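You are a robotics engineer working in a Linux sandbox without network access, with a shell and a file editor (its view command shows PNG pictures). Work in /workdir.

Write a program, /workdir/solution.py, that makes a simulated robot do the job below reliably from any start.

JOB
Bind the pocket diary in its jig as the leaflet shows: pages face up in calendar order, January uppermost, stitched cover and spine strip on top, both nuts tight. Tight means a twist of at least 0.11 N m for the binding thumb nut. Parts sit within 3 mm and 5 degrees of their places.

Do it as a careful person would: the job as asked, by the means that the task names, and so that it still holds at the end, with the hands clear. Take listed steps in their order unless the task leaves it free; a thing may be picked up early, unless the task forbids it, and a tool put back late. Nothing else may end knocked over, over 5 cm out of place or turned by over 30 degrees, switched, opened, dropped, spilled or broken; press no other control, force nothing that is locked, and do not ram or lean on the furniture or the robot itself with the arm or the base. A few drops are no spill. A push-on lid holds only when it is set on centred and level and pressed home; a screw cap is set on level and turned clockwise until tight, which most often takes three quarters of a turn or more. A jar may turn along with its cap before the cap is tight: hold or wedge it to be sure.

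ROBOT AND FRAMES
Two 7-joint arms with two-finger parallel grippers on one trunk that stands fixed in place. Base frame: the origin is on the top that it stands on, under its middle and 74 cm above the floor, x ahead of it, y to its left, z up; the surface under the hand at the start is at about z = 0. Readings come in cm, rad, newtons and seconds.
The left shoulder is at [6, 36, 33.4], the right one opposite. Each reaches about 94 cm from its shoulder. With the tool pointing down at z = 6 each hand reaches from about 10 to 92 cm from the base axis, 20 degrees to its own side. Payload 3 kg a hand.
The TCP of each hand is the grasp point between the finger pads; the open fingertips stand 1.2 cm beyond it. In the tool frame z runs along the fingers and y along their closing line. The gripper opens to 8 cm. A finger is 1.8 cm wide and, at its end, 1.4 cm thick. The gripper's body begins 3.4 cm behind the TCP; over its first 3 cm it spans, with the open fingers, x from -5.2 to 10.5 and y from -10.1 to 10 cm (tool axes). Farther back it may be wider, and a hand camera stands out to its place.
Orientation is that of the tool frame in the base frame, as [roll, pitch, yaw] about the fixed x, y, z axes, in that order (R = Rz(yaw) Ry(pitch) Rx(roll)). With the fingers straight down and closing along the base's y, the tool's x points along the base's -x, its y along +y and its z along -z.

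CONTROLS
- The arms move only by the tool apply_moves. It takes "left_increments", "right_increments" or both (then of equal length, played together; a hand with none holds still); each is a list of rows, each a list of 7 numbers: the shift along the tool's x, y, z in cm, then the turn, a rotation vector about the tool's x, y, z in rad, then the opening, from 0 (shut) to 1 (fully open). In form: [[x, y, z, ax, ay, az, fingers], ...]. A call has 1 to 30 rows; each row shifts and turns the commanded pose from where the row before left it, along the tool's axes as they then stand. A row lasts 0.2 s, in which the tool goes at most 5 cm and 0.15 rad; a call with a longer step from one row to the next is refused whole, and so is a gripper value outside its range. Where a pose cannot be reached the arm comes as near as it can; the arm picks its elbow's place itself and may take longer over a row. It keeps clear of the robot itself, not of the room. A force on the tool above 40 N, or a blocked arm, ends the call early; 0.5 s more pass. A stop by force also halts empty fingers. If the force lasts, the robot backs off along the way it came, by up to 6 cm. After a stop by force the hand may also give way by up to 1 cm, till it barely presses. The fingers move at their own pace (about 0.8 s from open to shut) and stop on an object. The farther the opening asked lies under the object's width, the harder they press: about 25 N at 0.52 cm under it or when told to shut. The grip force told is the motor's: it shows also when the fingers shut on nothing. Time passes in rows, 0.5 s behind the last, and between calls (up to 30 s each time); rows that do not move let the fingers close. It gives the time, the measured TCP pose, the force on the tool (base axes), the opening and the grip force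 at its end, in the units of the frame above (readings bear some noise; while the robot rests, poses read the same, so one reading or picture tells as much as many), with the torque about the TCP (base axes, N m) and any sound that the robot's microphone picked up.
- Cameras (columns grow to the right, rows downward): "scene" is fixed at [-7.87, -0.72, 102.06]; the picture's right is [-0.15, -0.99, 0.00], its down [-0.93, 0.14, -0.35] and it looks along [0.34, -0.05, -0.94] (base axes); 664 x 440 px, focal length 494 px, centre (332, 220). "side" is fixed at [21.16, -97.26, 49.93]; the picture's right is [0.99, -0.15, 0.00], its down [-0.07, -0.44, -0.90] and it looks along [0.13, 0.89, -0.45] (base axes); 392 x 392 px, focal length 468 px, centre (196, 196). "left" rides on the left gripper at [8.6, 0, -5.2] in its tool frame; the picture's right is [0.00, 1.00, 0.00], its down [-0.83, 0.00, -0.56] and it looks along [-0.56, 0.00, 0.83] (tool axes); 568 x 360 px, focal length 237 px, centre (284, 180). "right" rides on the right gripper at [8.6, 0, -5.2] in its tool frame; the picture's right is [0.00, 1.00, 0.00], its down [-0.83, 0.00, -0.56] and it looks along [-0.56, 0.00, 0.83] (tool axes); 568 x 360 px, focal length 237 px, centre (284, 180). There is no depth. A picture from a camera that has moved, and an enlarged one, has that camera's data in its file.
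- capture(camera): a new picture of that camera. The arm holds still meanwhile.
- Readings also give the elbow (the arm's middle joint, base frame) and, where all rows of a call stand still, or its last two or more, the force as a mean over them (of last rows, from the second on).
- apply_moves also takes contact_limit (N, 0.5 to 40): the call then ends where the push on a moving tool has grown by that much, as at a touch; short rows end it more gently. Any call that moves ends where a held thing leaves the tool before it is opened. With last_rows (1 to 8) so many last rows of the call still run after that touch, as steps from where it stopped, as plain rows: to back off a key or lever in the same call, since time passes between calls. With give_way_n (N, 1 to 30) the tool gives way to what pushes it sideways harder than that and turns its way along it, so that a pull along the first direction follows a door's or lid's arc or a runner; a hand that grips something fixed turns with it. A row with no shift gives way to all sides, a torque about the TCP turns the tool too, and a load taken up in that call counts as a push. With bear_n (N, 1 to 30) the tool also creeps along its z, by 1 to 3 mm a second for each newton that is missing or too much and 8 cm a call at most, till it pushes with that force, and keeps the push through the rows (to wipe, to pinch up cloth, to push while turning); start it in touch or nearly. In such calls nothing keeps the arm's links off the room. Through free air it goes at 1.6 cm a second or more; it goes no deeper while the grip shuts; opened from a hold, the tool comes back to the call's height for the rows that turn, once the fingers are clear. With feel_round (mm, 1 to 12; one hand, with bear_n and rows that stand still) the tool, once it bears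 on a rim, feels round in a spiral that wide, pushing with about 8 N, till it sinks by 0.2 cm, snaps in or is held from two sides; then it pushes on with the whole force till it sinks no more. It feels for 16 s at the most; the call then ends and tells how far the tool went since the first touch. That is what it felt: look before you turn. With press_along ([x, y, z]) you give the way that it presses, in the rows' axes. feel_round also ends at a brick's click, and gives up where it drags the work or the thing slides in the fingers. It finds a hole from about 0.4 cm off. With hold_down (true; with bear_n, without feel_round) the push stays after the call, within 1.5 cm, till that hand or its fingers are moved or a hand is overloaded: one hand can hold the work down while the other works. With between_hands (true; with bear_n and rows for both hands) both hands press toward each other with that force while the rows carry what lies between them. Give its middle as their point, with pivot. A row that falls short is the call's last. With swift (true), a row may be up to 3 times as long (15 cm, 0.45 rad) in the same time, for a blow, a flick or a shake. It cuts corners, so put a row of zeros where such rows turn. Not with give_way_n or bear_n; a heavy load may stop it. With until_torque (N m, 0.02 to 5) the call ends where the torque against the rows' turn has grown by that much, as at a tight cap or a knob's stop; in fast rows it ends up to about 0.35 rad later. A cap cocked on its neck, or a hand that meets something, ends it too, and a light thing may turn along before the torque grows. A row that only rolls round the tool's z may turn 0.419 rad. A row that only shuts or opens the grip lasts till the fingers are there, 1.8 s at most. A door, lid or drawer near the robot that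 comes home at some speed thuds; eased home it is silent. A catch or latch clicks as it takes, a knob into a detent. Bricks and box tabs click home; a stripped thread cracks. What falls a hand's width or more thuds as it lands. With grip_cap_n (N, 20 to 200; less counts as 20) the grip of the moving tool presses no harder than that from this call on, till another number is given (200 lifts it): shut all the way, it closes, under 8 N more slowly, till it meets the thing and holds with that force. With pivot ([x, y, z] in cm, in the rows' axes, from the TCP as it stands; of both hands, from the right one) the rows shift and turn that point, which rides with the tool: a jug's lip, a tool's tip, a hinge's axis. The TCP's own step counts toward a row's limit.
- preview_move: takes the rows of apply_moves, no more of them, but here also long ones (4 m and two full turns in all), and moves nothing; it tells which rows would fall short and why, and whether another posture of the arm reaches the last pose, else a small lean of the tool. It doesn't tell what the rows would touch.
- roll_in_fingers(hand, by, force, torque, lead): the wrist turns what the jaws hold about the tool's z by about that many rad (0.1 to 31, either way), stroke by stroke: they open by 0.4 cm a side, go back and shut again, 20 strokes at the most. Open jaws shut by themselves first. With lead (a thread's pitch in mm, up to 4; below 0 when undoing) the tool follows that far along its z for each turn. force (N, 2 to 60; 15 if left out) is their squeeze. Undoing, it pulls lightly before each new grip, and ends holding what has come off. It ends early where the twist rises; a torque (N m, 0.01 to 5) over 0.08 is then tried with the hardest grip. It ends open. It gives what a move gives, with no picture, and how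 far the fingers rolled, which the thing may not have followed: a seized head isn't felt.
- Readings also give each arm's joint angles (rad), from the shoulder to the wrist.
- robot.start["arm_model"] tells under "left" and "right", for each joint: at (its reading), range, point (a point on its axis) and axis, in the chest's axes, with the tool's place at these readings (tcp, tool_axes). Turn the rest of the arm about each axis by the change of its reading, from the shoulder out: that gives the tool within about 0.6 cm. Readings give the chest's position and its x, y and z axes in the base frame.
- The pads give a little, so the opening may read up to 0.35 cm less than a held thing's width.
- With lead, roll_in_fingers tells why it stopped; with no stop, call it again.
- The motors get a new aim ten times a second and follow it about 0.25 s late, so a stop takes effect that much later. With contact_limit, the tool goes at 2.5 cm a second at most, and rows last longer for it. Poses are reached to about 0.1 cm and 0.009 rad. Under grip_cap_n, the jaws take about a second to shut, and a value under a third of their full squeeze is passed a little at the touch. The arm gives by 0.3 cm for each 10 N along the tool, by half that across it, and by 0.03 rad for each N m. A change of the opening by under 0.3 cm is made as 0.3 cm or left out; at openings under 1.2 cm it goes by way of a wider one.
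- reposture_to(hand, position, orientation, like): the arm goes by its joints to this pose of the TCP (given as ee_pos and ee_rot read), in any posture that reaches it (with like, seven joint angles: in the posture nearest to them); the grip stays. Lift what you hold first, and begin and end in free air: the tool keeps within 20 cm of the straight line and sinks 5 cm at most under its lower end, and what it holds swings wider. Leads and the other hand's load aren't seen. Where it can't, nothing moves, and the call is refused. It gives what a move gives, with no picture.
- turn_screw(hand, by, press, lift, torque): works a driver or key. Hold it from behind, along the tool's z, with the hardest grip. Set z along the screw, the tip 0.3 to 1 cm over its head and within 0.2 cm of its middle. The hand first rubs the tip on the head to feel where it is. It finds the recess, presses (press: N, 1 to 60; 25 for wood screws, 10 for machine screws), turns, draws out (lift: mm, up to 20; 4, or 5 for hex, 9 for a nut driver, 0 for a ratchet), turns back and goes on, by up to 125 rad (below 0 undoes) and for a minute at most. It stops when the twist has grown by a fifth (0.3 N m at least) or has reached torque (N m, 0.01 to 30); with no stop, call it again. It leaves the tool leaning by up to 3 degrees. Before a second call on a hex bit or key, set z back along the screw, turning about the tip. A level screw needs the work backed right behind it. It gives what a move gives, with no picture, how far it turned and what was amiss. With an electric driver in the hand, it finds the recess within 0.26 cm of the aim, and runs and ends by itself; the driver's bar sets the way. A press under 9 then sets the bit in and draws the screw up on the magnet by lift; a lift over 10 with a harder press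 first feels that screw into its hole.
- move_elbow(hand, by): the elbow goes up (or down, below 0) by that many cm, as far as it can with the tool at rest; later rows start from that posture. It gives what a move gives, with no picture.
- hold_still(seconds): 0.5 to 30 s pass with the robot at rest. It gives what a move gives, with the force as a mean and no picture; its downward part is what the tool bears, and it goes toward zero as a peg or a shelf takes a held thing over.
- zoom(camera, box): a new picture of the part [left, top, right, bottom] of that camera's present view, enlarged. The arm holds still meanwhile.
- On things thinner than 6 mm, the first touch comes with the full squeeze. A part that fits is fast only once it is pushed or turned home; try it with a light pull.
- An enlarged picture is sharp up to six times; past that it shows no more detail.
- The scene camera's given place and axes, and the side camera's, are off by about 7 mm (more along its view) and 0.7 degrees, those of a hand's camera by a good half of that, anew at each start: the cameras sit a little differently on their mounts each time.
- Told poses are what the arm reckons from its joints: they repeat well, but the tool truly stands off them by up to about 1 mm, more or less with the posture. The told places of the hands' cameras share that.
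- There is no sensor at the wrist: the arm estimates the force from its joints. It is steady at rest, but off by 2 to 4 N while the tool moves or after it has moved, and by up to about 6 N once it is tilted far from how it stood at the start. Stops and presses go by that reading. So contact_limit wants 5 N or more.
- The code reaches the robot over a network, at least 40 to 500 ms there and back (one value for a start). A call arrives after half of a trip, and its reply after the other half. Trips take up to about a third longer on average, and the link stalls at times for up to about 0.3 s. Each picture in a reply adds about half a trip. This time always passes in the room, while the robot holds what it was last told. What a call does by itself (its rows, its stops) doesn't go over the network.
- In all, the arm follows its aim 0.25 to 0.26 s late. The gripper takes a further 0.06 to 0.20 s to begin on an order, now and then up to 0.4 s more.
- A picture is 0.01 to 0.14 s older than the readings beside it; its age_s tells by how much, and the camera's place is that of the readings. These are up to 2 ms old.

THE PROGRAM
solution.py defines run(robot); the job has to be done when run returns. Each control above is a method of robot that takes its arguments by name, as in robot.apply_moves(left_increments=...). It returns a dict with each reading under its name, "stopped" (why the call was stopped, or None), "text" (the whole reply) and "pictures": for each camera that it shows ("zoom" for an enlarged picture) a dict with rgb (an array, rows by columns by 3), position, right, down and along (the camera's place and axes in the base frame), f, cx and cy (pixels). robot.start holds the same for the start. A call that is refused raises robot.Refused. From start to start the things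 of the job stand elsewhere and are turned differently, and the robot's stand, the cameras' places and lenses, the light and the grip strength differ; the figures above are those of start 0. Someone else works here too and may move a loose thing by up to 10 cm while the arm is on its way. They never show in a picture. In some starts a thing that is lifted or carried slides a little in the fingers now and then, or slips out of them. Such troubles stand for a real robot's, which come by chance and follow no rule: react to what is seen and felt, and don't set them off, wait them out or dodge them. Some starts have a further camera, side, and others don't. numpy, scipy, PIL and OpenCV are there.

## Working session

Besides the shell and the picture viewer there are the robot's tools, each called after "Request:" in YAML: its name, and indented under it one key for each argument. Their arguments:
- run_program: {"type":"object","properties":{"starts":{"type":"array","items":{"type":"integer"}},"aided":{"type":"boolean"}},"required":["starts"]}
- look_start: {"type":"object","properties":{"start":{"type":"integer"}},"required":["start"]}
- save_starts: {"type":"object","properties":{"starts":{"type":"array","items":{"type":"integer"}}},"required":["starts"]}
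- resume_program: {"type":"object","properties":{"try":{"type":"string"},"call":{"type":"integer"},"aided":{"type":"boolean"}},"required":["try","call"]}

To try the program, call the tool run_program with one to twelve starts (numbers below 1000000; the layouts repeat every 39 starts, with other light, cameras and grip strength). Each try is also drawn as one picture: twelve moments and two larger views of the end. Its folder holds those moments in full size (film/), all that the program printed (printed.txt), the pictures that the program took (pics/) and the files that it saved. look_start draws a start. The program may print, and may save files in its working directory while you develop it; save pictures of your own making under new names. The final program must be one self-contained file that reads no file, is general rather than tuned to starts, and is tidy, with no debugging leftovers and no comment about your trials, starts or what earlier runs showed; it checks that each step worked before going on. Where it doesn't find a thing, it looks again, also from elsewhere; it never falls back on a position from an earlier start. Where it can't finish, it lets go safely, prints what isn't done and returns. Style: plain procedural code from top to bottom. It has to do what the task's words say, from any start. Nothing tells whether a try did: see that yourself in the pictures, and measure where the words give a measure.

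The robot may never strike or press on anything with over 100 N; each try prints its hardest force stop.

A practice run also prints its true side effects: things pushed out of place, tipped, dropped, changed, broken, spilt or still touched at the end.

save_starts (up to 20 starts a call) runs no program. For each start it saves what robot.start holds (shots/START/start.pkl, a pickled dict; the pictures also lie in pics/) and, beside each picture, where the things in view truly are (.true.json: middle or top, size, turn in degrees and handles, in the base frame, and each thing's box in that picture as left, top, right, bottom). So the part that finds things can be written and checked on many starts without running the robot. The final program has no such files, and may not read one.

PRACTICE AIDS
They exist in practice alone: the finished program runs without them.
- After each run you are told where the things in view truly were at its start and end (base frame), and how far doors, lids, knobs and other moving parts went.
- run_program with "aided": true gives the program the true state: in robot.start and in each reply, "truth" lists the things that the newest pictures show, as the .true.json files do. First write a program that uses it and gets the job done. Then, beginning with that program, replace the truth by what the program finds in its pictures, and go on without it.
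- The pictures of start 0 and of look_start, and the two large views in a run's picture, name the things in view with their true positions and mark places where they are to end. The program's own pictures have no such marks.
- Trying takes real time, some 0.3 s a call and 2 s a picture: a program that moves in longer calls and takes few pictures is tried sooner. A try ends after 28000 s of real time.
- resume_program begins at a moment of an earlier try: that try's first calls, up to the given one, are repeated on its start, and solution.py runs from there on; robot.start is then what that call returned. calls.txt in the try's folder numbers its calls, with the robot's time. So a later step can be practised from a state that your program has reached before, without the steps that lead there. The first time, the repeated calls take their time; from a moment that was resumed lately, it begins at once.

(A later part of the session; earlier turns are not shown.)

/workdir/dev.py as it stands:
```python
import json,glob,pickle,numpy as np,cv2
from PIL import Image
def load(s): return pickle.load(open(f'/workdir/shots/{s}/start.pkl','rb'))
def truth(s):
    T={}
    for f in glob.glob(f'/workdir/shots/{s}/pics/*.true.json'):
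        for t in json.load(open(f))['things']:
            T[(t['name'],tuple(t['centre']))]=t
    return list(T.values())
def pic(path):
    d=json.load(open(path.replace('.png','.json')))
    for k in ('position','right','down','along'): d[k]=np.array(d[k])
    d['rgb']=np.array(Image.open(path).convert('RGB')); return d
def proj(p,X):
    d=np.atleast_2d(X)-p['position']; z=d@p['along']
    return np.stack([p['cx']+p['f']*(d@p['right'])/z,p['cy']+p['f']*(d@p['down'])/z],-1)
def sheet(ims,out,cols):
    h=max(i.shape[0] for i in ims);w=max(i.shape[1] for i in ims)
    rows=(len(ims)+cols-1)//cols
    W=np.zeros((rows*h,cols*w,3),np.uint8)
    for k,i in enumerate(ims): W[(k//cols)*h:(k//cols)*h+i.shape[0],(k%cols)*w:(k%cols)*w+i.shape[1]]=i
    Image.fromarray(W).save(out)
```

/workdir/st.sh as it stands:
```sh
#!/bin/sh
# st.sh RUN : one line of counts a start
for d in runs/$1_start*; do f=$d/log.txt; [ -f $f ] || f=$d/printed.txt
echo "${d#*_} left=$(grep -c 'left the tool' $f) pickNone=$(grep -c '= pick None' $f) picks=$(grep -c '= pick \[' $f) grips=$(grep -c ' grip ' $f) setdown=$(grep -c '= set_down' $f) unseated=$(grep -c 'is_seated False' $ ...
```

Request:
run_program:
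  starts: [42,43,50,62,64,65,66,67,70,71,73,75]
  aided: true

```text
start 42: the program ran to its end; ended at 854 s after 499 calls; force stops 0; side effects: none; picture: runs/044_start42/film.png
truly, at the start (base frame, cm): back cover middle [43.1, 32.8, 4.1], turned -84.0 degrees; purple page block middle [20.9, -8.9, 2.2], turned -86.0 degrees; orange page block middle [28.4, 40.4, 2.2], turned -84.0 degrees; blue page block middle [34.1, 0.9, 2.2], turned -86.0 degrees; yellow page block middle [29.3, 31.4, 2.2], turned -84.0 degrees; green page block middle [34.7, -8.0, 2.2], turned -86.0 degrees; pink page block middle [42.1, 41.8, 2.2], turned -84.0 degrees; stitched front cover middle [20.3, 0.0, 2.2], turned -86.0 degrees; spine strip middle [36.6, -18.0, 1.8], turned -90.0 degrees; binding thumb nut middle [15.8, 19.8, 0.6], turned -22.0 degrees; binding thumb nut middle [19.5, -24.8, 0.6], turned 144.0 degrees; leaflet middle [64.0, 12.5, 13.3], turned -85.0 degrees; gathering board middle [35.7, 36.6, 1.0], turned -84.0 degrees; gathering board middle [27.5, -4.0, 1.0], turned -86.0 degrees; strip rest middle [31.6, -18.0, 0.8], turned -90.0 degrees
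truly, at the end (base frame, cm): back cover middle [31.6, 15.0, 4.7], turned -90.0 degrees; purple page block middle [31.5, 15.1, 3.1], turned -90.0 degrees; orange page block middle [31.6, 15.0, 3.5], turned -90.0 degrees; blue page block middle [31.6, 15.1, 3.9], turned -90.0 degrees; yellow page block middle [31.5, 15.1, 4.3], turned -90.0 degrees; green page block middle [31.5, 15.1, 4.7], turned -90.0 degrees; pink page block middle [31.5, 15.1, 5.1], turned -90.0 degrees; stitched front cover middle [31.5, 15.0, 5.4], turned -90.0 degrees; spine strip middle [31.5, 16.9, 5.8], turned -90.0 degrees; binding thumb nut middle [28.3, 16.9, 6.6], turned 154.0 degrees; binding thumb nut middle [34.9, 16.9, 6.6], turned -49.0 degrees
The diary is bound and both nuts are tight.

start 43: the program ran to its end; ended at 793 s after 465 calls; force stops 0; side effects: none; picture: runs/044_start43/film.png
truly, at the start (base frame, cm): back cover middle [34.5, 20.6, 4.1], turned -73.0 degrees; purple page block middle [28.2, -17.2, 2.2], turned -82.0 degrees; orange page block middle [18.6, 25.3, 2.2], turned -73.0 degrees; blue page block middle [40.6, -6.3, 2.2], turned -82.0 degrees; yellow page block middle [21.2, 16.6, 2.2], turned -73.0 degrees; green page block middle [41.8, -15.2, 2.2], turned -82.0 degrees; pink page block middle [31.8, 29.3, 2.2], turned -73.0 degrees; stitched front cover middle [26.9, -8.3, 2.2], turned -82.0 degrees; spine strip middle [36.7, -29.4, 1.8], turned -97.0 degrees; binding thumb nut middle [19.4, 3.8, 0.6], turned -41.0 degrees; binding thumb nut middle [9.4, -23.1, 0.6], turned -8.0 degrees; leaflet middle [66.0, 1.9, 13.3], turned -91.0 degrees; gathering board middle [34.4, -11.8, 1.0], turned -82.0 degrees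; gathering board middle [26.5, 22.9, 1.0], turned -73.0 degrees; strip rest middle [31.7, -28.8, 0.8], turned -97.0 degrees
truly, at the end (base frame, cm): back cover middle [31.6, 5.0, 4.7], turned -90.0 degrees; purple page block middle [31.6, 5.0, 3.1], turned -90.0 degrees; orange page block middle [31.7, 5.0, 3.5], turned -90.0 degrees; blue page block middle [31.6, 5.0, 3.9], turned -90.0 degrees; yellow page block middle [31.6, 5.0, 4.3], turned -90.0 degrees; green page block middle [31.7, 5.0, 4.7], turned -91.0 degrees; pink page block middle [31.6, 5.0, 5.1], turned -91.0 degrees; stitched front cover middle [31.6, 5.0, 5.4], turned -91.0 degrees; spine strip middle [31.6, 6.9, 5.8], turned -91.0 degrees; binding thumb nut middle [28.3, 6.9, 6.6], turned -70.0 degrees; binding thumb nut middle [34.9, 6.9, 6.6], turned -24.0 degrees
The diary is bound and both nuts are tight.

start 50: the program ran to its end; ended at 760 s after 435 calls; force stops 0; side effects: none; picture: runs/044_start50/film.png
truly, at the start (base frame, cm): back cover middle [43.4, 22.9, 4.1], turned -78.0 degrees; purple page block middle [23.2, -18.7, 2.2], turned -88.0 degrees; orange page block middle [28.0, 28.8, 2.2], turned -78.0 degrees; blue page block middle [36.7, -9.3, 2.2], turned -88.0 degrees; yellow page block middle [29.9, 20.0, 2.2], turned -78.0 degrees; green page block middle [37.0, -18.3, 2.2], turned -88.0 degrees; pink page block middle [41.5, 31.7, 2.2], turned -78.0 degrees; stitched front cover middle [22.9, -9.7, 2.2], turned -88.0 degrees; spine strip middle [47.8, -29.4, 1.8], turned -72.0 degrees; binding thumb nut middle [21.6, -27.0, 0.6], turned 117.0 degrees; binding thumb nut middle [44.6, 0.3, 0.6], turned -95.0 degrees; leaflet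 middle [63.1, 12.0, 13.3], turned -93.0 degrees; gathering board middle [35.7, 25.8, 1.0], turned -78.0 degrees
truly, at the end (base frame, cm): back cover middle [31.6, 5.0, 4.7], turned -90.0 degrees; purple page block middle [31.7, 5.0, 3.1], turned -90.0 degrees; orange page block middle [31.6, 5.0, 3.5], turned -90.0 degrees; blue page block middle [31.7, 5.0, 3.9], turned -90.0 degrees; yellow page block middle [31.6, 5.0, 4.3], turned -90.0 degrees; green page block middle [31.7, 5.0, 4.7], turned -90.0 degrees; pink page block middle [31.7, 5.0, 5.1], turned -90.0 degrees; stitched front cover middle [31.7, 4.9, 5.4], turned -90.0 degrees; spine strip middle [31.7, 6.8, 5.8], turned -90.0 degrees; binding thumb nut middle [34.9, 6.9, 6.6], turned 109.0 degrees; binding thumb nut middle [28.3, 6.9, 6.6], turned -141.0 degrees
The diary is bound and both nuts are tight.

start 62: the program ran to its end; ended at 903 s after 515 calls; force stops 0; side effects: none; picture: runs/044_start62/film.png
truly, at the start (base frame, cm): back cover middle [36.1, 18.5, 4.1], turned -78.0 degrees; purple page block middle [21.3, -22.7, 2.2], turned -86.0 degrees; orange page block middle [20.7, 24.5, 2.2], turned -78.0 degrees; blue page block middle [34.4, -12.7, 2.2], turned -86.0 degrees; yellow page block middle [22.5, 15.7, 2.2], turned -78.0 degrees; green page block middle [35.1, -21.7, 2.2], turned -86.0 degrees; pink page block middle [34.2, 27.3, 2.2], turned -78.0 degrees; stitched front cover middle [20.7, -13.8, 2.2], turned -86.0 degrees; spine strip middle [31.6, -33.0, 1.8], turned -90.0 degrees; binding thumb nut middle [28.5, -40.0, 0.6], turned -63.0 degrees; binding thumb nut middle [2.4, -21.4, 0.6], turned -66.0 degrees; leaflet middle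 [57.7, 3.6, 13.3], turned -82.0 degrees; gathering board middle [28.4, 21.5, 1.0], turned -78.0 degrees; gathering board middle [27.9, -17.7, 1.0], turned -86.0 degrees
truly, at the end (base frame, cm): back cover middle [26.6, 0.0, 4.7], turned -90.0 degrees; purple page block middle [26.7, 0.0, 3.1], turned -90.0 degrees; orange page block middle [26.7, 0.0, 3.5], turned -90.0 degrees; blue page block middle [26.7, 0.0, 3.9], turned -90.0 degrees; yellow page block middle [26.6, 0.0, 4.3], turned -90.0 degrees; green page block middle [26.7, 0.1, 4.7], turned -90.0 degrees; pink page block middle [26.7, 0.0, 5.1], turned -90.0 degrees; stitched front cover middle [26.6, 0.0, 5.4], turned -90.0 degrees; spine strip middle [26.6, 1.9, 5.8], turned -90.0 degrees; binding thumb nut middle [23.3, 1.9, 6.6], turned 120.0 degrees; binding thumb nut middle [29.9, 1.9, 6.6], turned 115.0 degrees
The diary is bound and both nuts are tight.

start 64: the program ran to its end; ended at 930 s after 444 calls; force stops 0; side effects: none; picture: runs/044_start64/film.png
truly, at the start (base frame, cm): back cover middle [38.9, 18.3, 4.1], turned -102.0 degrees; purple page block middle [27.6, -15.5, 2.2], turned -90.0 degrees; orange page block middle [27.3, 30.0, 2.2], turned -102.0 degrees; blue page block middle [41.4, -6.6, 2.2], turned -90.0 degrees; yellow page block middle [25.4, 21.2, 2.2], turned -102.0 degrees; green page block middle [41.4, -15.6, 2.2], turned -90.0 degrees; pink page block middle [40.8, 27.2, 2.2], turned -102.0 degrees; stitched front cover middle [27.6, -6.6, 2.2], turned -90.0 degrees; spine strip middle [39.1, -27.3, 1.8], turned -81.0 degrees; binding thumb nut middle [16.3, -2.9, 0.6], turned 108.0 degrees; binding thumb nut middle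 [8.8, -20.6, 0.6], turned -167.0 degrees; leaflet middle [62.0, -3.7, 13.3], turned -89.0 degrees; gathering board middle [33.1, 24.2, 1.0], turned -102.0 degrees; gathering board middle [34.5, -11.1, 1.0], turned -90.0 degrees
truly, at the end (base frame, cm): back cover middle [31.6, 5.0, 4.7], turned -90.0 degrees; purple page block middle [31.6, 5.0, 3.1], turned -90.0 degrees; orange page block middle [31.6, 5.0, 3.5], turned -90.0 degrees; blue page block middle [31.6, 5.0, 3.9], turned -90.0 degrees; yellow page block middle [31.6, 5.0, 4.3], turned -90.0 degrees; green page block middle [31.6, 5.0, 4.7], turned -91.0 degrees; pink page block middle [31.6, 5.0, 5.1], turned -91.0 degrees; stitched front cover middle [31.6, 5.0, 5.4], turned -90.0 degrees; spine strip middle [31.6, 6.9, 5.8], turned -90.0 degrees; binding thumb nut middle [28.3, 6.9, 6.6], turned 72.0 degrees; binding thumb nut middle [34.9, 6.9, 6.6], turned -175.0 degrees
The diary is bound and both nuts are tight.

start 65: the program ran to its end; ended at 907 s after 465 calls; force stops 0; side effects: none; picture: runs/044_start65/film.png
truly, at the start (base frame, cm): back cover middle [30.1, 9.8, 4.1], turned -122.0 degrees; purple page block middle [21.7, -26.5, 2.2], turned -95.0 degrees; orange page block middle [23.1, 24.7, 2.2], turned -122.0 degrees; blue page block middle [36.2, -18.7, 2.2], turned -95.0 degrees; yellow page block middle [18.4, 17.1, 2.2], turned -122.0 degrees; green page block middle [35.5, -27.6, 2.2], turned -95.0 degrees; pink page block middle [34.8, 17.5, 2.2], turned -122.0 degrees; stitched front cover middle [22.5, -17.6, 2.2], turned -95.0 degrees; spine strip middle [33.1, -37.9, 1.8], turned -90.0 degrees; binding thumb nut middle [43.0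, -50.3, 0.6], turned 4.0 degrees; binding thumb nut middle [42.3, -41.5, 0.6], turned -126.0 degrees; leaflet middle [61.1, 3.5, 13.3], turned -89.0 degrees; gathering board middle [26.6, 17.2, 1.0], turned -122.0 degrees; cotton reel middle [67.6, -55.0, 2.8], turned -90.0 degrees; strip rest middle [28.1, -37.9, 0.8], turned -90.0 degrees; gathering board middle [29.0, -22.6, 1.0], turned -95.0 degrees
truly, at the end (base frame, cm): back cover middle [31.6, -5.0, 4.7], turned -90.0 degrees; purple page block middle [31.5, -4.9, 3.1], turned -90.0 degrees; orange page block middle [31.5, -4.9, 3.5], turned -91.0 degrees; blue page block middle [31.5, -5.0, 3.9], turned -90.0 degrees; yellow page block middle [31.6, -5.0, 4.3], turned -90.0 degrees; green page block middle [31.6, -5.0, 4.7], turned -90.0 degrees; pink page block middle [31.5, -4.9, 5.1], turned -90.0 degrees; stitched front cover middle [31.6, -5.0, 5.4], turned -90.0 degrees; spine strip middle [31.6, -3.1, 5.8], turned -90.0 degrees; binding thumb nut middle [28.3, -3.1, 6.6], turned -32.0 degrees; binding thumb nut middle [34.9, -3.1, 6.6], turned 55.0 degrees
The diary is bound and both nuts are tight.

start 66: the program ran to its end; ended at 852 s after 466 calls; force stops 0; side effects: none; picture: runs/044_start66/film.png
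truly, at the start (base frame, cm): back cover middle [39.4, 29.3, 4.1], turned -115.0 degrees; purple page block middle [16.9, -4.8, 2.2], turned -98.0 degrees; orange page block middle [30.7, 43.3, 2.2], turned -115.0 degrees; blue page block middle [31.8, 2.1, 2.2], turned -98.0 degrees; yellow page block middle [26.9, 35.1, 2.2], turned -115.0 degrees; green page block middle [30.5, -6.8, 2.2], turned -98.0 degrees; pink page block middle [43.2, 37.5, 2.2], turned -115.0 degrees; stitched front cover middle [18.2, 4.1, 2.2], turned -98.0 degrees; spine strip middle [42.5, -20.5, 1.8], turned -87.0 degrees; binding thumb nut middle [48.0, 11.6, 0.6], turned -85.0 degrees; binding thumb nut middle [6.6, -15.4, 0.6], turned 95.0 degrees; leaflet middle [64.9, 14.1, 13.3], turned -91.0 degrees; gathering board middle [35.1, 36.2, 1.0], turned -115.0 degrees; gathering board middle [24.4, -1.4, 1.0], turned -98.0 degrees; strip rest middle [37.5, -20.8, 0.8], turned -87.0 degrees
truly, at the end (base frame, cm): back cover middle [31.6, 15.0, 4.7], turned -90.0 degrees; purple page block middle [31.6, 15.1, 3.1], turned -90.0 degrees; orange page block middle [31.5, 15.0, 3.5], turned -89.0 degrees; blue page block middle [31.6, 15.1, 3.9], turned -90.0 degrees; yellow page block middle [31.6, 15.0, 4.3], turned -90.0 degrees; green page block middle [31.5, 15.0, 4.7], turned -90.0 degrees; pink page block middle [31.5, 15.0, 5.1], turned -90.0 degrees; stitched front cover middle [31.5, 15.0, 5.4], turned -90.0 degrees; spine strip middle [31.5, 16.9, 5.8], turned -90.0 degrees; binding thumb nut middle [34.9, 16.9, 6.6], turned 90.0 degrees; binding thumb nut middle [28.3, 16.9, 6.6], turned -93.0 degrees
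The diary is bound and both nuts are tight.

start 67: the program ran to its end; ended at 923 s after 520 calls; force stops 0; side effects: none; picture: runs/044_start67/film.png
truly, at the start (base frame, cm): back cover middle [36.0, -8.1, 4.1], turned -80.0 degrees; purple page block middle [23.2, -45.2, 2.2], turned -97.0 degrees; orange page block middle [20.9, -1.5, 2.2], turned -80.0 degrees; blue page block middle [38.0, -37.9, 2.2], turned -97.0 degrees; yellow page block middle [22.4, -10.4, 2.2], turned -80.0 degrees; green page block middle [36.9, -46.8, 2.2], turned -97.0 degrees; pink page block middle [34.5, 0.8, 2.2], turned -80.0 degrees; stitched front cover middle [24.3, -36.3, 2.2], turned -97.0 degrees; spine strip middle [40.2, -56.8, 1.8], turned -82.0 degrees; binding thumb nut middle [14.0, -52.7, 0.6], turned 131.0 degrees; binding thumb nut middle [49.6, -36.4, 0.6], turned 116.0 degrees; gathering board middle [30.6, -41.6, 1.0], turned -97.0 degrees; strip rest middle [35.2, -57.5, 0.8], turned -82.0 degrees; leaflet middle [63.5, -30.6, 13.3], turned -89.0 degrees; gathering board middle [28.4, -4.9, 1.0], turned -80.0 degrees
truly, at the end (base frame, cm): back cover middle [31.6, -25.0, 4.7], turned -90.0 degrees; purple page block middle [31.7, -25.0, 3.1], turned -90.0 degrees; orange page block middle [31.6, -25.0, 3.5], turned -90.0 degrees; blue page block middle [31.6, -25.0, 3.9], turned -90.0 degrees; yellow page block middle [31.6, -24.9, 4.3], turned -90.0 degrees; green page block middle [31.6, -25.0, 4.7], turned -89.0 degrees; pink page block middle [31.6, -25.0, 5.1], turned -89.0 degrees; stitched front cover middle [31.6, -25.0, 5.4], turned -89.0 degrees; spine strip middle [31.6, -23.1, 5.8], turned -89.0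 degrees; binding thumb nut middle [34.9, -23.1, 6.6], turned 11.0 degrees; binding thumb nut middle [28.3, -23.1, 6.6], turned 73.0 degrees
The diary is bound and both nuts are tight.

start 70: the program ran to its end; ended at 496 s after 319 calls; force stops 0; side effects: none; picture: runs/044_start70/film.png
truly, at the start (base frame, cm): back cover middle [35.1, 11.8, 4.1], turned -80.0 degrees; purple page block middle [24.7, -27.1, 2.2], turned -88.0 degrees; orange page block middle [19.9, 18.4, 2.2], turned -80.0 degrees; blue page block middle [38.1, -17.5, 2.2], turned -88.0 degrees; yellow page block middle [21.5, 9.6, 2.2], turned -80.0 degrees; green page block middle [38.5, -26.5, 2.2], turned -88.0 degrees; pink page block middle [33.5, 20.8, 2.2], turned -80.0 degrees; stitched front cover middle [24.3, -18.2, 2.2], turned -88.0 degrees; spine strip middle [33.5, -42.5, 1.8], turned -91.0 degrees; binding thumb nut middle [11.1, -24.5, 0.6], turned -63.0 degrees; binding thumb nut middle [28.0, -34.1, 0.6], turned -18.0 degrees; leaflet middle [57.6, 1.9, 13.3], turned -92.0 degrees; gathering board middle [27.5, 15.1, 1.0], turned -80.0 degrees; gathering board middle [31.4, -22.4, 1.0], turned -88.0 degrees; strip rest middle [28.5, -42.4, 0.8], turned -91.0 degrees; cotton reel middle [67.6, -55.0, 2.8], turned -90.0 degrees
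truly, at the end (base frame, cm): back cover middle [31.6, -5.0, 4.7], turned -90.0 degrees; purple page block middle [31.6, -5.0, 3.1], turned -90.0 degrees; orange page block middle [31.6, -5.0, 3.5], turned -90.0 degrees; blue page block middle [31.6, -5.0, 3.9], turned -90.0 degrees; yellow page block middle [31.6, -5.0, 4.3], turned -90.0 degrees; green page block middle [31.6, -5.0, 4.7], turned -90.0 degrees; pink page block middle [31.6, -5.0, 5.1], turned -90.0 degrees; stitched front cover middle [31.6, -5.0, 5.4], turned -90.0 degrees; spine strip middle [31.6, -3.2, 5.8], turned -90.0 degrees; binding thumb nut middle [11.1, -24.5, 0.6], turned -63.0 degrees; binding thumb nut middle [28.0, -34.1, 0.6], turned -18.0 degrees; gathering board middle [27.5, 15.1, 1.0], turned -80.0 degrees; leaflet middle [57.6, 1.9, 13.3], turned -92.0 degrees; gathering board middle [31.4, -22.4, 1.0], turned -88.0 degrees
Not finished: the left arm is stuck.
The hand was not taken away: the left arm is stuck.

start 71: the program ran to its end; ended at 801 s after 454 calls; force stops 0; side effects: none; picture: runs/044_start71/film.png
truly, at the start (base frame, cm): back cover middle [41.9, 31.5, 4.1], turned -63.0 degrees; purple page block middle [16.2, -9.3, 2.2], turned -102.0 degrees; orange page block middle [25.5, 33.4, 2.2], turned -63.0 degrees; blue page block middle [31.5, -3.2, 2.2], turned -102.0 degrees; yellow page block middle [29.6, 25.3, 2.2], turned -63.0 degrees; green page block middle [29.7, -12.0, 2.2], turned -102.0 degrees; pink page block middle [37.8, 39.6, 2.2], turned -63.0 degrees; stitched front cover middle [18.0, -0.5, 2.2], turned -102.0 degrees; spine strip middle [33.4, -21.9, 1.8], turned -89.0 degrees; binding thumb nut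 middle [52.4, -19.2, 0.6], turned -115.0 degrees; binding thumb nut middle [28.2, -29.6, 0.6], turned 145.0 degrees; leaflet middle [61.4, 14.3, 13.3], turned -91.0 degrees; gathering board middle [33.7, 32.4, 1.0], turned -63.0 degrees; gathering board middle [23.9, -6.3, 1.0], turned -102.0 degrees
truly, at the end (base frame, cm): back cover middle [31.6, 10.0, 4.7], turned -90.0 degrees; purple page block middle [31.7, 10.0, 3.1], turned -90.0 degrees; orange page block middle [31.7, 10.0, 3.5], turned -90.0 degrees; blue page block middle [31.7, 10.0, 3.9], turned -90.0 degrees; yellow page block middle [31.7, 10.0, 4.3], turned -90.0 degrees; green page block middle [31.7, 10.0, 4.7], turned -90.0 degrees; pink page block middle [31.7, 10.0, 5.1], turned -90.0 degrees; stitched front cover middle [31.7, 9.9, 5.4], turned -90.0 degrees; spine strip middle [31.7, 11.8, 5.8], turned -90.0 degrees; binding thumb nut middle [28.3, 11.9, 6.6], turned 46.0 degrees; binding thumb nut middle [34.9, 11.9, 6.6], turned 117.0 degrees
The diary is bound and both nuts are tight.

start 73: the program ran to its end; ended at 870 s after 527 calls; force stops 0; side effects: none; picture: runs/044_start73/film.png
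truly, at the start (base frame, cm): back cover middle [37.4, 23.1, 4.1], turned -67.0 degrees; purple page block middle [22.3, -16.7, 2.2], turned -92.0 degrees; orange page block middle [21.1, 26.0, 2.2], turned -67.0 degrees; blue page block middle [36.3, -8.1, 2.2], turned -92.0 degrees; yellow page block middle [24.7, 17.7, 2.2], turned -67.0 degrees; green page block middle [36.1, -17.1, 2.2], turned -92.0 degrees; pink page block middle [33.8, 31.4, 2.2], turned -67.0 degrees; stitched front cover middle [22.5, -7.8, 2.2], turned -92.0 degrees; spine strip middle [41.1, -28.7, 1.8], turned -65.0 degrees; binding thumb nut middle [26.5, -31.5, 0.9], turned -143.0 degrees; binding thumb nut middle [38.4, -34.2, 0.8], turned -101.0 degrees; leaflet middle [58.0, 2.6, 13.3], turned -89.0 degrees; gathering board middle [29.3, 24.5, 1.0], turned -67.0 degrees; strip rest middle [36.6, -30.8, 0.8], turned -65.0 degrees; cotton reel middle [67.6, -45.0, 2.8], turned -90.0 degrees; gathering board middle [29.3, -12.4, 1.0], turned -92.0 degrees
truly, at the end (base frame, cm): back cover middle [31.6, 5.0, 4.7], turned -90.0 degrees; purple page block middle [31.5, 5.1, 3.1], turned -90.0 degrees; orange page block middle [31.6, 5.1, 3.5], turned -90.0 degrees; blue page block middle [31.5, 5.1, 3.9], turned -90.0 degrees; yellow page block middle [31.5, 5.1, 4.3], turned -90.0 degrees; green page block middle [31.5, 5.1, 4.7], turned -90.0 degrees; pink page block middle [31.5, 5.1, 5.1], turned -90.0 degrees; stitched front cover middle [31.5, 5.1, 5.4], turned -90.0 degrees; spine strip middle [31.5, 7.0, 5.8], turned -90.0 degrees; binding thumb nut middle [34.9, 6.9, 6.6], turned 8.0 degrees; binding thumb nut middle [28.3, 6.9, 6.6], turned 95.0 degrees
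The diary is bound and both nuts are tight.

start 75: the program ran to its end; ended at 835 s after 469 calls; force stops 0; side effects: none; picture: runs/044_start75/film.png
truly, at the start (base frame, cm): back cover middle [36.4, 19.3, 4.1], turned -120.0 degrees; purple page block middle [23.4, -17.0, 2.2], turned -89.0 degrees; orange page block middle [28.9, 34.0, 2.2], turned -120.0 degrees; blue page block middle [37.1, -7.8, 2.2], turned -89.0 degrees; yellow page block middle [24.4, 26.2, 2.2], turned -120.0 degrees; green page block middle [37.2, -16.8, 2.2], turned -89.0 degrees; pink page block middle [40.9, 27.2, 2.2], turned -120.0 degrees; stitched front cover middle [23.3, -8.0, 2.2], turned -89.0 degrees; spine strip middle [39.8, -29.8, 1.8], turned -88.0 degrees; binding thumb nut middle [48.4, -18.8, 0.6], turned -16.0 degrees; binding thumb nut middle [27.8, -33.9, 0.9], turned -111.0 degrees; leaflet middle [65.7, 2.7, 13.3], turned -90.0 degrees; gathering board middle [32.6, 26.6, 1.0], turned -120.0 degrees; gathering board middle [30.3, -12.4, 1.0], turned -89.0 degrees; strip rest middle [34.8, -30.0, 0.8], turned -88.0 degrees
truly, at the end (base frame, cm): back cover middle [31.6, 5.0, 4.7], turned -90.0 degrees; purple page block middle [31.6, 5.0, 3.1], turned -90.0 degrees; orange page block middle [31.7, 5.0, 3.5], turned -90.0 degrees; blue page block middle [31.6, 5.0, 3.9], turned -90.0 degrees; yellow page block middle [31.6, 5.0, 4.3], turned -90.0 degrees; green page block middle [31.6, 5.0, 4.7], turned -90.0 degrees; pink page block middle [31.6, 5.1, 5.1], turned -90.0 degrees; stitched front cover middle [31.6, 5.0, 5.4], turned -90.0 degrees; spine strip middle [31.6, 6.9, 5.8], turned -90.0 degrees; binding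 thumb nut middle [34.9, 6.9, 6.6], turned -46.0 degrees; binding thumb nut middle [28.3, 6.9, 6.6], turned 146.0 degrees
The diary is bound and both nuts are tight.
```

```bash
cd /workdir; ./st.sh 044; tail -45 runs/044_start70/log.txt | cut -c1-330
```

```text
start42 left=0 pickNone=0 picks=13 grips=13 setdown=2 unseated=0 missed=0 nostart=0 gone=0 rif=5 spiral=0 reach=0 surveys=2 | The diary is bound and both nuts are tight.
start43 left=0 pickNone=0 picks=12 grips=12 setdown=1 unseated=0 missed=0 nostart=0 gone=0 rif=5 spiral=1 reach=0 surveys=2 | The diary is bound and both nuts are tight.
start50 left=0 pickNone=0 picks=11 grips=11 setdown=0 unseated=0 missed=0 nostart=0 gone=0 rif=5 spiral=1 reach=0 surveys=2 | The diary is bound and both nuts are tight.
start62 left=0 pickNone=0 picks=13 grips=13 setdown=2 unseated=0 missed=0 nostart=0 gone=0 rif=5 spiral=2 reach=0 surveys=2 | The diary is bound and both nuts are tight.
start64 left=0 pickNone=0 picks=12 grips=12 setdown=1 unseated=0 missed=0 nostart=0 gone=0 rif=5 spiral=0 reach=0 surveys=2 | The diary is bound and both nuts are tight.
start65 left=0 pickNone=0 picks=13 grips=13 setdown=1 unseated=0 missed=0 nostart=1 gone=0 rif=5 spiral=0 reach=0 surveys=4 | The diary is bound and both nuts are tight.
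start66 left=0 pickNone=0 picks=12 grips=12 setdown=1 unseated=0 missed=0 nostart=0 gone=0 rif=5 spiral=0 reach=0 surveys=2 | The diary is bound and both nuts are tight.
start67 left=0 pickNone=0 picks=14 grips=14 setdown=3 unseated=0 missed=0 nostart=0 gone=0 rif=5 spiral=0 reach=0 surveys=2 | The diary is bound and both nuts are tight.
start70 left=0 pickNone=0 picks=9 grips=10 setdown=0 unseated=0 missed=1 nostart=0 gone=0 rif=0 spiral=0 reach=4 surveys=2 | The hand was not taken away: the left arm is stuck.
start71 left=0 pickNone=0 picks=11 grips=11 setdown=0 unseated=0 missed=0 nostart=0 gone=0 rif=5 spiral=0 reach=0 surveys=2 | The diary is bound and both nuts are tight.
start73 left=0 pickNone=0 picks=14 grips=14 setdown=3 unseated=0 missed=0 nostart=0 gone=0 rif=5 spiral=0 reach=0 surveys=5 | The diary is bound and both nuts are tight.
start75 left=0 pickNone=0 picks=12 grips=12 setdown=1 unseated=0 missed=0 nostart=0 gone=0 rif=5 spiral=0 reach=0 surveys=3 | The diary is bound and both nuts are tight.
423s c279    refine (v102) jig ([31.51 -5.08 0.01 y0.2 l0.0],0.93) d [-0.08 -0.09  0.01] 
423s c279    refine (v102) spine  ([31.57 -3.24 5.41 y-0.2 l0.3],0.96) d [ 0.03 -0.03 -0.21] T[31.6, -3.2] z5.6 y0 l0
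423s c279    refine (v102) posts ([31.54 -5.12 0.01 y0.1 l0.0],0.88) d [0. 0. 0.] 
423s c279   = is_seated True
423s c279  = stack None
423s c279  survey
431s c282  = survey v103
431s c282  fasten 0
431s c282   fetch nut
431s c282     spot v103 nut [10.75 -24.50 0.00 y0.0 l0.0] T[11.1, -24.5] z0.0 y27 l0
431s c283     refine (v104) nut ([10.77 -24.41 -0.00 y0.9 l0.0],0.72) d [ 0.02  0.09 -0.  ] T[11.1, -24.5] z0.0 y27 l0
431s c283     refine (v104) lying  ([10.76 -24.43 -0.00 y-3.1 l0.0],0.44) d [ 0.01  0.07 -0.  ] T[11.1, -24.5] z0.0 y27 l0
431s c283     refine (v104) lying  ([10.64 -24.47 -0.00 y31.9 l0.0],0.30) d [-0.08  0.08 -0.  ] T[11.1, -24.5] z0.0 y27 l0
431s c283     refine (v104) lying  ([10.71 -24.56 -0.00 y62.5 l0.0],0.44) d [-0.07 -0.   -0.  ] T[11.1, -24.5] z0.0 y27 l0
431s c283     refine (v104) lying  ([10.77 -24.51 -0.00 y91.7 l0.0],0.32) d [-0.01 -0.02 -0.  ] T[11.1, -24.5] z0.0 y27 l0
431s c283     refine (v104) lying  ([10.85 -24.55 0.00 y120.9 l0.0],0.50) d [-0.09 -0.06  0.  ] T[11.1, -24.5] z0.0 y27 l0
431s c283     refine (v104) lying  ([10.82 -24.43 -0.00 y149.8 l0.0],0.41) d [-0.02 -0.09 -0.  ] T[11.1, -24.5] z0.0 y27 l0
431s c283     refine (v104) lying  ([10.91 -24.42 0.00 y-179.2 l0.0],0.53) d [-0.16 -0.08  0.  ] T[11.1, -24.5] z0.0 y27 l0
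431s c283     refine (v104) lying  ([10.86 -24.32 -0.00 y-149.2 l0.0],0.40) d [-0.19 -0.1  -0.  ] T[11.1, -24.5] z0.0 y27 l0
431s c283     refine (v104) lying  ([10.80 -24.35 -0.00 y-114.3 l0.0],0.27) d [-0.15 -0.03 -0.  ] T[11.1, -24.5] z0.0 y27 l0
431s c283     refine (v104) lying  ([10.74 -24.32 -0.00 y-86.1 l0.0],0.42) d [-0.18 -0.01 -0.  ] T[11.1, -24.5] z0.0 y27 l0
431s c283     refine (v104) lying  ([10.71 -24.33 -0.00 y-57.8 l0.0],0.45) d [-0.17  0.05 -0.  ] T[11.1, -24.5] z0.0 y27 l0
431s c283     refine (v104) lying  ([10.69 -24.33 -0.00 y-26.9 l0.0],0.52) d [-0.14  0.12 -0.  ] T[11.1, -24.5] z0.0 y27 l0
431s c283    = how_nut_rests (nut,[10.77 -24.41 -0.00 y0.9 l0.0])
431s c283    pick nut [10.77 -24.41 -0.00 y0.9 l0.0]
464s c306      grip left [75. 58.] (0, False) previews 35
475s c309      spot v105 nut [11.00 -24.75 -0.00 y0.0 l0.0] T[11.1, -24.5] z0.0 y27 l0
475s c309      refine (v105) nut ([11.04 -24.65 -0.00 y0.8 l0.0],0.75) d [ 0.04  0.1  -0.  ] T[11.1, -24.5] z0.0 y27 l0
475s c309      refine (v105) nut ([11.04 -24.65 -0.00 y0.8 l0.0],0.75) d [ 0.  0. -0.] T[11.1, -24.5] z0.0 y27 l0
475s c309      refine (v105) nut ([11.04 -24.64 -0.00 y0.8 l0.0],0.75) d [ 0.  0. -0.] T[11.1, -24.5] z0.0 y27 l0
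475s c309      share 0.75
475s c310        ! apply_moves stopped in row 3 (left hand): the arm was blocked; the left forearm leant on something, up to 12 N [12.0, -20.46, 4.49] F [-1.3, 1.1, 1.2] w 3.06 q 
480s c311      refine (v105,v106) nut ([11.04 -24.77 -0.27 y0.5 l0.0],0.86) d [-0.   -0.13 -0.27] T[11.1, -24.5] z0.0 y27 l0
480s c311      refine (v105,v106) nut ([11.08 -24.64 -0.00 y0.5 l0.0],0.72) d [ 0.04  0.13 -0.  ] T[11.1, -24.5] z0.0 y27 l0
480s c311      refine (v105,v106) nut ([11.08 -24.59 -0.00 y0.4 l0.0],0.72) d [-0.    0.04 -0.  ] T[11.1, -24.5] z0.0 y27 l0
480s c311      share 0.65
480s c312        ! apply_moves stopped in row 3 (left hand): the arm was blocked  the left forearm leant on something, up to 27 N [12.03, -20.74, 4.48] F [-1.0, 1.7, 1.2] w 3.06 q 
482s c313        ! apply_moves  the left forearm leant on something, up to 6 N [11.99, -20.71, 4.57] F [-1.0, 0.5, 0.8] w 3.06 q 
483s c313     = close_on False
484s c314      fingers 3.04 -> 3.06 0.1 [11.99 -20.71 4.58 y75.6 l57.7] q [-0.05  1.64  1.1   2.14 -2.79  0.38 -2.09]
485s c316        ! apply_moves  left hand out of reach, approached as far as the arm can: row 20 (row 20: the arm would meet the robot's body; short by 1.2 cm and 0.122 rad) [28.12, 5.7, 13.34] F [0.6, 1.7, 0.0] w 3.06 q [-0.661, 1.724, 1.522, 2.878, -2.197, 2.056, -1.054]
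493s c317        ! apply_moves  left hand out of reach, approached as far as the arm can: row 1 (row 1: the arm would meet the robot's body; short by 2.9 cm and 0.0 rad) [28.12, 5.7, 13.34] F [-0.1, 1.7, -0.4] w 3.06 q [-0.661, 1.724, 1.522, 2.878, -2.197, 2.054, -1.054]
494s c318     ! apply_moves  left hand out of reach, approached as far as the arm can: row 2 (row 2: the arm would meet the robot's body; short by 1.4 cm and 0.14 rad) [28.12, 5.69, 13.34] F [0.0, 1.5, -0.3] w 3.06 q [-0.661, 1.724, 1.522, 2.878, -2.197, 2.054, -1.054]
495s c319     ! apply_moves  left hand out of reach, approached as far as the arm can: row 1 (row 1: the arm would meet the robot's body; short by 2.9 cm and 0.0 rad) [28.12, 5.69, 13.34] F [0.0, 1.6, -0.4] w 3.06 q [-0.661, 1.724, 1.522, 2.878, -2.197, 2.054, -1.054]
496s c319  real 747 {'n': 106, 't0': 1798151286, 'depth': 0, 'calls': 319, 'apply_moves': 159, 't_apply_moves': 360, 'reposture_to': 19, 't_reposture_to': 99, 'capture': 105, 't_capture': 131, 'preview_move': 35, 't_preview_move': 45, 'zoom': 1, 't_zoom': 1} cpu 68
```

View /workdir/runs/044_start70/film.png

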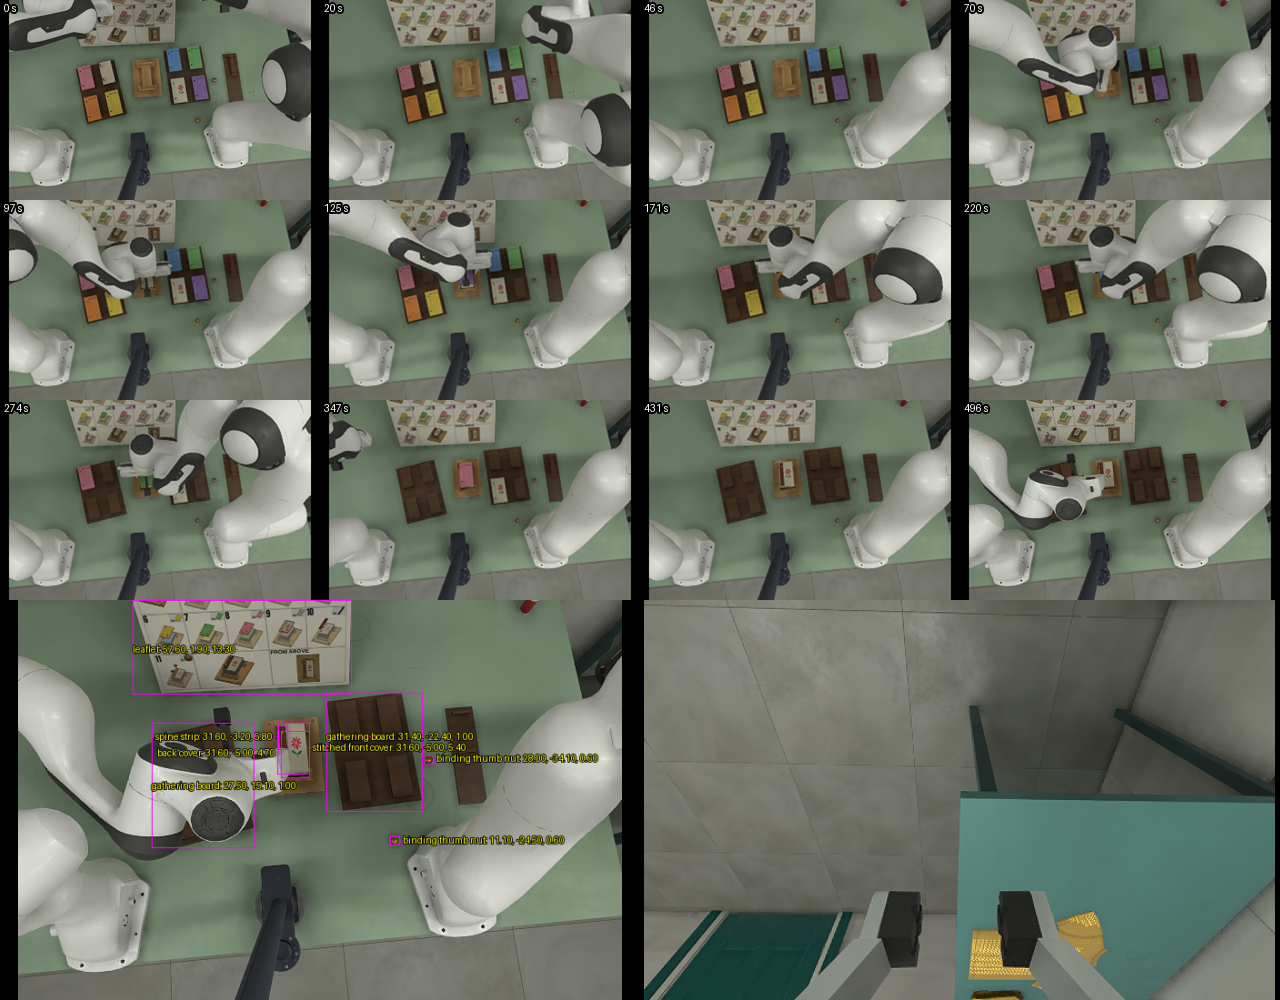

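```bash
cd /workdir && for s in 43 62 64 66 67 42; do echo == $s; grep -E "pick (nut|prop)| grip |fingers 0 ->|leant|blocked" runs/044_start$s/log.txt | grep -A3 -E "pick (nut|prop)" | cut -c1-170 | grep -v '^--'; done; grep -l "leant" runs/*/log.txt runs/*/printed.txt; python3 - <<'EOF'
import json, numpy as np
L=json.load(open('/workdir/layouts.json'))
print(type(L), list(L)[:2] if isinstance(L,dict) else L[0])
EOF
```

```text
== 43
402s c282    pick nut [8.90 -23.51 0.00 y-0.0 l0.0]
410s c284      grip left [255. -28.] (0, False) previews 20
424s c290      fingers 0 -> 1.68 33.4 [9.53 -22.95 1.69 y-104.6 l28.0] q [ 1.11  0.74  0.38  2.25  0.14 -0.26 -0.62]
436s c299   pick nut [48.00 -26.00 0.00 y-0.5 l0.0]
436s c300     grip left [0. 0.] (0, True) previews 22
451s c306     fingers 0 -> 1.68 32.9 [47.97 -25.94 1.42 y-0.4 l0.3] q [ 1.04  1.08 -0.09  1.21  0.1   0.86  0.92]
468s c318     fingers 0 -> 1.72 32.9 [34.85 6.86 7.35 y35.8 l0.1] q [ 1.09  0.2  -0.26  2.68  0.19  0.27  1.27]
567s c369    pick nut [19.14 3.57 0.00 y-0.8 l0.0]
576s c371      grip left [0. 0.] (0, True) previews 23
587s c377      fingers 0 -> 1.68 32.6 [19.45 3.74 1.44 y-0.0 l0.5] q [ 0.74  0.37  0.21  2.73 -0.93  0.09  1.87]
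607s c390     fingers 0 -> 1.72 33.2 [28.27 6.81 7.44 y28.2 l0.1] q [ 0.22  0.14  0.61  2.81 -0.37  0.23  1.68]
== 62
416s c269    pick nut [2.28 -21.73 -0.00 y1.5 l0.0]
424s c275      grip left [285. -20.] (0, False) previews 24
439s c281      fingers 0 -> 1.68 32.3 [2.38 -21.34 1.64 y-74.0 l19.9] q [ 0.91  0.79  0.64  2.09 -1.62  0.45  1.55]
453s c290   pick nut [34.00 -42.00 0.00 y1.3 l0.0]
472s c294     grip right [0. 0.] (0, True) previews 26
484s c300     fingers 0 -> 1.7 32.5 [34.03 -41.93 1.37 y1.4 l0.3] q [-1.7  -0.92  2.03  2.83  1.78  0.81 -1.33]
514s c314     fingers 0 -> 1.7 32.1 [29.86 1.83 7.42 y-131.1 l0.2] q [-1.11 -0.45  2.24  2.5   0.83  0.49 -3.58]
614s c365    pick nut [28.50 -40.36 0.00 y-0.1 l0.0]
621s c403      grip left [60. 15.] (0, False) previews 63
644s c409      fingers 0 -> 1.7 32.2 [28.50 -39.94 1.57 y59.4 l15.2] q [ 1.3   1.16 -0.06  1.1   0.38  0.73  2.05]
656s c418   pick nut [42.00 -34.00 0.00 y-0.3 l0.0]
672s c422     grip right [0. 0.] (0, True) previews 65
681s c428     fingers 0 -> 1.7 31.8 [42.17 -34.13 1.42 y-0.7 l0.3] q [-0.03  0.35  0.02  2.77 -0.24  0.02  0.24]
722s c442     fingers 0 -> 1.73 31.4 [23.35 1.91 7.43 y-123.6 l0.1] q [ 0.56  0.24  0.51  2.65 -0.39  0.3  -2.7 ]
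== 64
483s c262    pick nut [8.78 -20.52 -0.00 y-2.5 l0.0]
492s c264      grip left [45. 28.] (0, False) previews 20
508s c270      fingers 0 -> 1.69 32.8 [8.98 -20.53 1.70 y42.2 l27.9] q [0.85 0.74 0.63 2.24 0.52 0.03 1.52]
524s c279   pick nut [32.00 -38.00 0.00 y-2.4 l0.0]
524s c280     grip left [0. 0.] (0, True) previews 22
540s c286     fingers 0 -> 1.67 33.7 [32.05 -38.02 1.42 y-2.5 l0.2] q [ 1.14  1.28  0.19  0.84 -0.21  1.04  1.26]
560s c298     fingers 0 -> 1.69 33.2 [34.84 6.85 7.41 y35.7 l0.0] q [ 0.7   0.19  0.08  2.68 -0.05  0.27  1.45]
676s c349    pick nut [16.23 -2.91 -0.00 y0.1 l0.0]
686s c351      grip left [15.  0.] (0, True) previews 23
700s c357      fingers 0 -> 1.69 32.5 [16.35 -2.88 1.42 y14.7 l0.3] q [ 1.09  0.4   0.12  2.64 -0.45  0.11  1.9 ]
718s c369     fingers 0 -> 1.69 33.2 [28.37 6.87 7.48 y28.5 l0.3] q [ 0.73  0.11  0.17  2.81 -0.07  0.22  1.46]
== 66
421s c276    pick nut [47.74 11.64 0.00 y-0.7 l0.0]
433s c278      grip right [0. 0.] (0, True) previews 20
446s c284      fingers 0 -> 1.68 44.1 [48.11 11.66 1.42 y-0.9 l0.5] q [ 0.49  0.81  0.36  1.82 -0.47  0.59  1.16]
468s c297     fingers 0 -> 1.71 44.1 [34.88 17.01 7.40 y-127.2 l0.3] q [ 0.12  0.97  1.03  1.92 -1.07  0.94 -2.36]
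568s c348    pick nut [6.24 -15.46 -0.00 y-0.9 l0.0]
577s c351      grip left [30. 15.] (0, False) previews 22
591s c357      fingers 0 -> 1.68 43.9 [6.62 -15.40 1.54 y28.5 l14.9] q [1.12 0.58 0.39 2.36 0.23 0.15 1.71]
604s c366   pick nut [34.00 -30.00 0.00 y-1.6 l0.0]
622s c370     grip right [0. 0.] (0, True) previews 24
633s c376     fingers 0 -> 1.68 44.0 [34.11 -29.99 1.44 y-0.4 l0.0] q [-1.54 -0.62  2.19  2.81  1.68  0.5  -0.94]
656s c389     fingers 0 -> 1.71 43.6 [28.22 16.97 7.41 y-121.8 l0.2] q [-1.45 -0.57  2.64  2.1   0.49  0.58 -3.32]
== 67
102s c65   pick nut [50.31 -36.49 0.00 y-0.1 l0.0]
110s c67     grip right [  0. -12.] (0, False) previews 12
118s c73     fingers 0 -> 1.7 34.4 [49.74 -36.35 1.55 y-0.5 l11.9] q [ 0.01  0.46 -0.    2.65  0.04 -0.18 -0.03]
129s c83      grip right [ 0. 40.] (0, True) previews 14
460s c305    pick nut [14.07 -53.28 0.00 y-0.1 l0.0]
466s c307      grip right [315.  40.] (0, False) previews 27
477s c313      fingers 0 -> 1.68 33.6 [14.28 -52.98 1.71 y-45.3 l40.2] q [-0.67  0.29 -0.29  2.86 -0.06  0.7  -0.13]
504s c323   pick nut [48.00 -16.00 0.00 y-90.2 l0.0]
530s c328     grip left [90.  0.] (0, True) previews 29
541s c334     fingers 0 -> 1.68 33.9 [48.28 -16.08 1.44 y-0.3 l0.1] q [ 0.55  0.89  0.38  1.66 -0.47  0.69  1.16]
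555s c346     fingers 0 -> 1.68 34.3 [34.96 -23.16 7.47 y17.1 l0.0] q [ 0.75  0.74  0.4   1.76 -0.4   0.73  1.66]
656s c398    pick nut [48.38 -32.15 0.00 y0.3 l0.0]
675s c407      grip right [0. 0.] (0, False) previews 34
684s c413      fingers 0 -> 1.7 33.7 [47.93 -32.08 1.37 y0.2 l0.1] q [-0.04  0.41  0.08  2.6  -0.24  0.14  0.27]
695s c422   pick nut [48.00 -26.00 0.00 y0.1 l0.0]
709s c426     grip left [0. 0.] (0, True) previews 36
722s c432     fingers 0 -> 1.7 34.2 [48.00 -26.18 1.38 y-0.1 l0.4] q [ 0.71  1.13  0.4   1.19 -0.47  0.91  1.19]
735s c444     fingers 0 -> 1.72 34.3 [28.34 -23.12 7.44 y11.4 l0.1] q [ 0.79  0.68  0.44  1.87 -0.44  0.68  1.69]
== 42
106s c69   pick nut [15.84 19.79 -0.00 y-0.1 l0.0]
114s c73     grip right [345.   0.] (0, True) previews 14
127s c79     fingers 0 -> 1.68 36.9 [15.80 19.85 1.40 y-15.0 l0.3] q [ 1.21  0.64  0.17  2.1  -0.26  0.42  1.84]
138s c89      grip right [0. 0.] (0, True) previews 16
435s c305    pick nut [19.53 -24.42 -0.00 y-1.5 l0.0]
443s c310      grip left [270. -20.] (0, False) previews 29
456s c316      fingers 0 -> 1.67 37.1 [19.44 -24.55 1.64 y-91.2 l20.0] q [ 0.99  0.75  0.26  2.06 -0.65  0.04  0.21]
468s c325   pick nut [32.00 -26.00 0.00 y-1.9 l0.0]
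485s c329     grip right [0. 0.] (0, True) previews 31
496s c335     fingers 0 -> 1.71 36.7 [32.09 -26.02 1.45 y-1.2 l0.3] q [-1.18 -0.81  2.06  2.84  1.76  0.71 -0.74]
516s c348     fingers 0 -> 1.69 37.0 [34.75 16.89 7.42 y-127.3 l0.3] q [-1.42 -0.69  2.49  1.98  0.65  0.68 -3.41]
612s c399    pick nut [18.00 12.03 -0.00 y-0.1 l0.0]
620s c401      grip right [0. 0.] (0, True) previews 32
632s c407      fingers 0 -> 1.68 36.6 [18.04 12.03 1.44 y0.4 l0.3] q [ 0.77  0.59  0.46  2.32 -0.74  0.37  1.85]
653s c420     fingers 0 -> 1.68 36.8 [28.29 16.96 7.45 y-122.1 l0.4] q [ 0.11  0.99  1.11  2.03 -1.17  0.95 -2.28]
runs/044_start70/log.txt
<class 'dict'> ['0', '1']
```

```bash
cd /workdir && ls exp; head -c 1500 g5.py; echo ....; head -c 1500 grid.py; sed -n 283,312p runs/044_start70/calls.txt | cut -c1-150
```

```text
e2.py
e3.py
e4.py
e5.py
e5a.py
e6.py
e6a.py
e7.py
e8.py
e9.py
kin.py
lib.py
t1.py
t2.py
t3.py
t4.py
t5.py
t6.py
t7.py
t8.py
from dev import *
import time,re
exec(open('exp/lib.py').read()); exec(open('exp/kin.py').read())
import scipy; print(scipy.__version__, cv2.__version__, np.__version__)
d=load(0)
for h in('left','right'): build_arm(d,h)
park=[-0.897, -0.513, -0.002, 2.56, 0.0, 1.091, -0.024]
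print((links('left',park)[0,7]@ARM['left']['tool']).round(3))
t0=time.time()
for l in open('runs/006_start0/printed.txt'):
    m=re.match(r'(-?\d+) (\d+) (-?\d+) ',l); m2=re.match(r'\[(.*?), (.*?)\] (-?\d+) ',l)
    if m and m[1]=='0':
        az,rad,yaw=map(int,m.groups()); h='right'; T=frame([6+rad,-36,1.4],down(yaw))
    elif m2: h='left'; T=frame([float(m2[1]),float(m2[2]),1.4],down(int(m2[3])))
    else: continue
    Q,c,mg=postures(h,T,park)
    ok='another' in l or 'OK' in l
    k=np.argmax(np.minimum(c,mg*20)) if len(Q) else 0
    print(l[:16].split('r')[0],ok,len(Q),'%.1f %.2f'%(c[k],mg[k]) if len(Q) else '', end=' | ')
print(time.time()-t0)
....
import sys
from PIL import Image
def grid(files,out,cols=2,scale=1):
    ims=[Image.open(f).convert('RGB') for f in files]
    if scale!=1: ims=[i.resize((int(i.width*scale),int(i.height*scale)),Image.LANCZOS) for i in ims]
    w=max(i.width for i in ims);h=max(i.height for i in ims)
    rows=(len(ims)+cols-1)//cols
    W=Image.new('RGB',(w*cols,h*rows))
    for k,i in enumerate(ims): W.paste(i,((k%cols)*w,(k//cols)*h))
    W.save(out)
if __name__=='__main__':
    grid(sys.argv[4:],sys.argv[1],int(sys.argv[2]),float(sys.argv[3]))
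283 431.5 s zoom
284 439.3 s reposture_to
285 439.5 s preview_move
286 439.7 s preview_move
287 439.9 s preview_move
288 440.1 s preview_move
289 440.2 s preview_move
290 440.4 s preview_move
291 440.6 s preview_move
292 440.8 s preview_move
293 441.0 s preview_move
294 441.2 s preview_move
295 442.9 s apply_moves
296 447.8 s reposture_to
297 452.7 s reposture_to
298 452.9 s preview_move
299 453.1 s preview_move
300 453.2 s preview_move
301 454.5 s apply_moves
302 459.4 s reposture_to
303 464.3 s reposture_to
304 464.5 s preview_move
305 464.7 s preview_move
306 464.9 s preview_move
307 471.6 s apply_moves
308 475.4 s apply_moves
309 475.5 s capture
310 480.5 s apply_moves
311 480.7 s capture
312 482.1 s apply_moves
```

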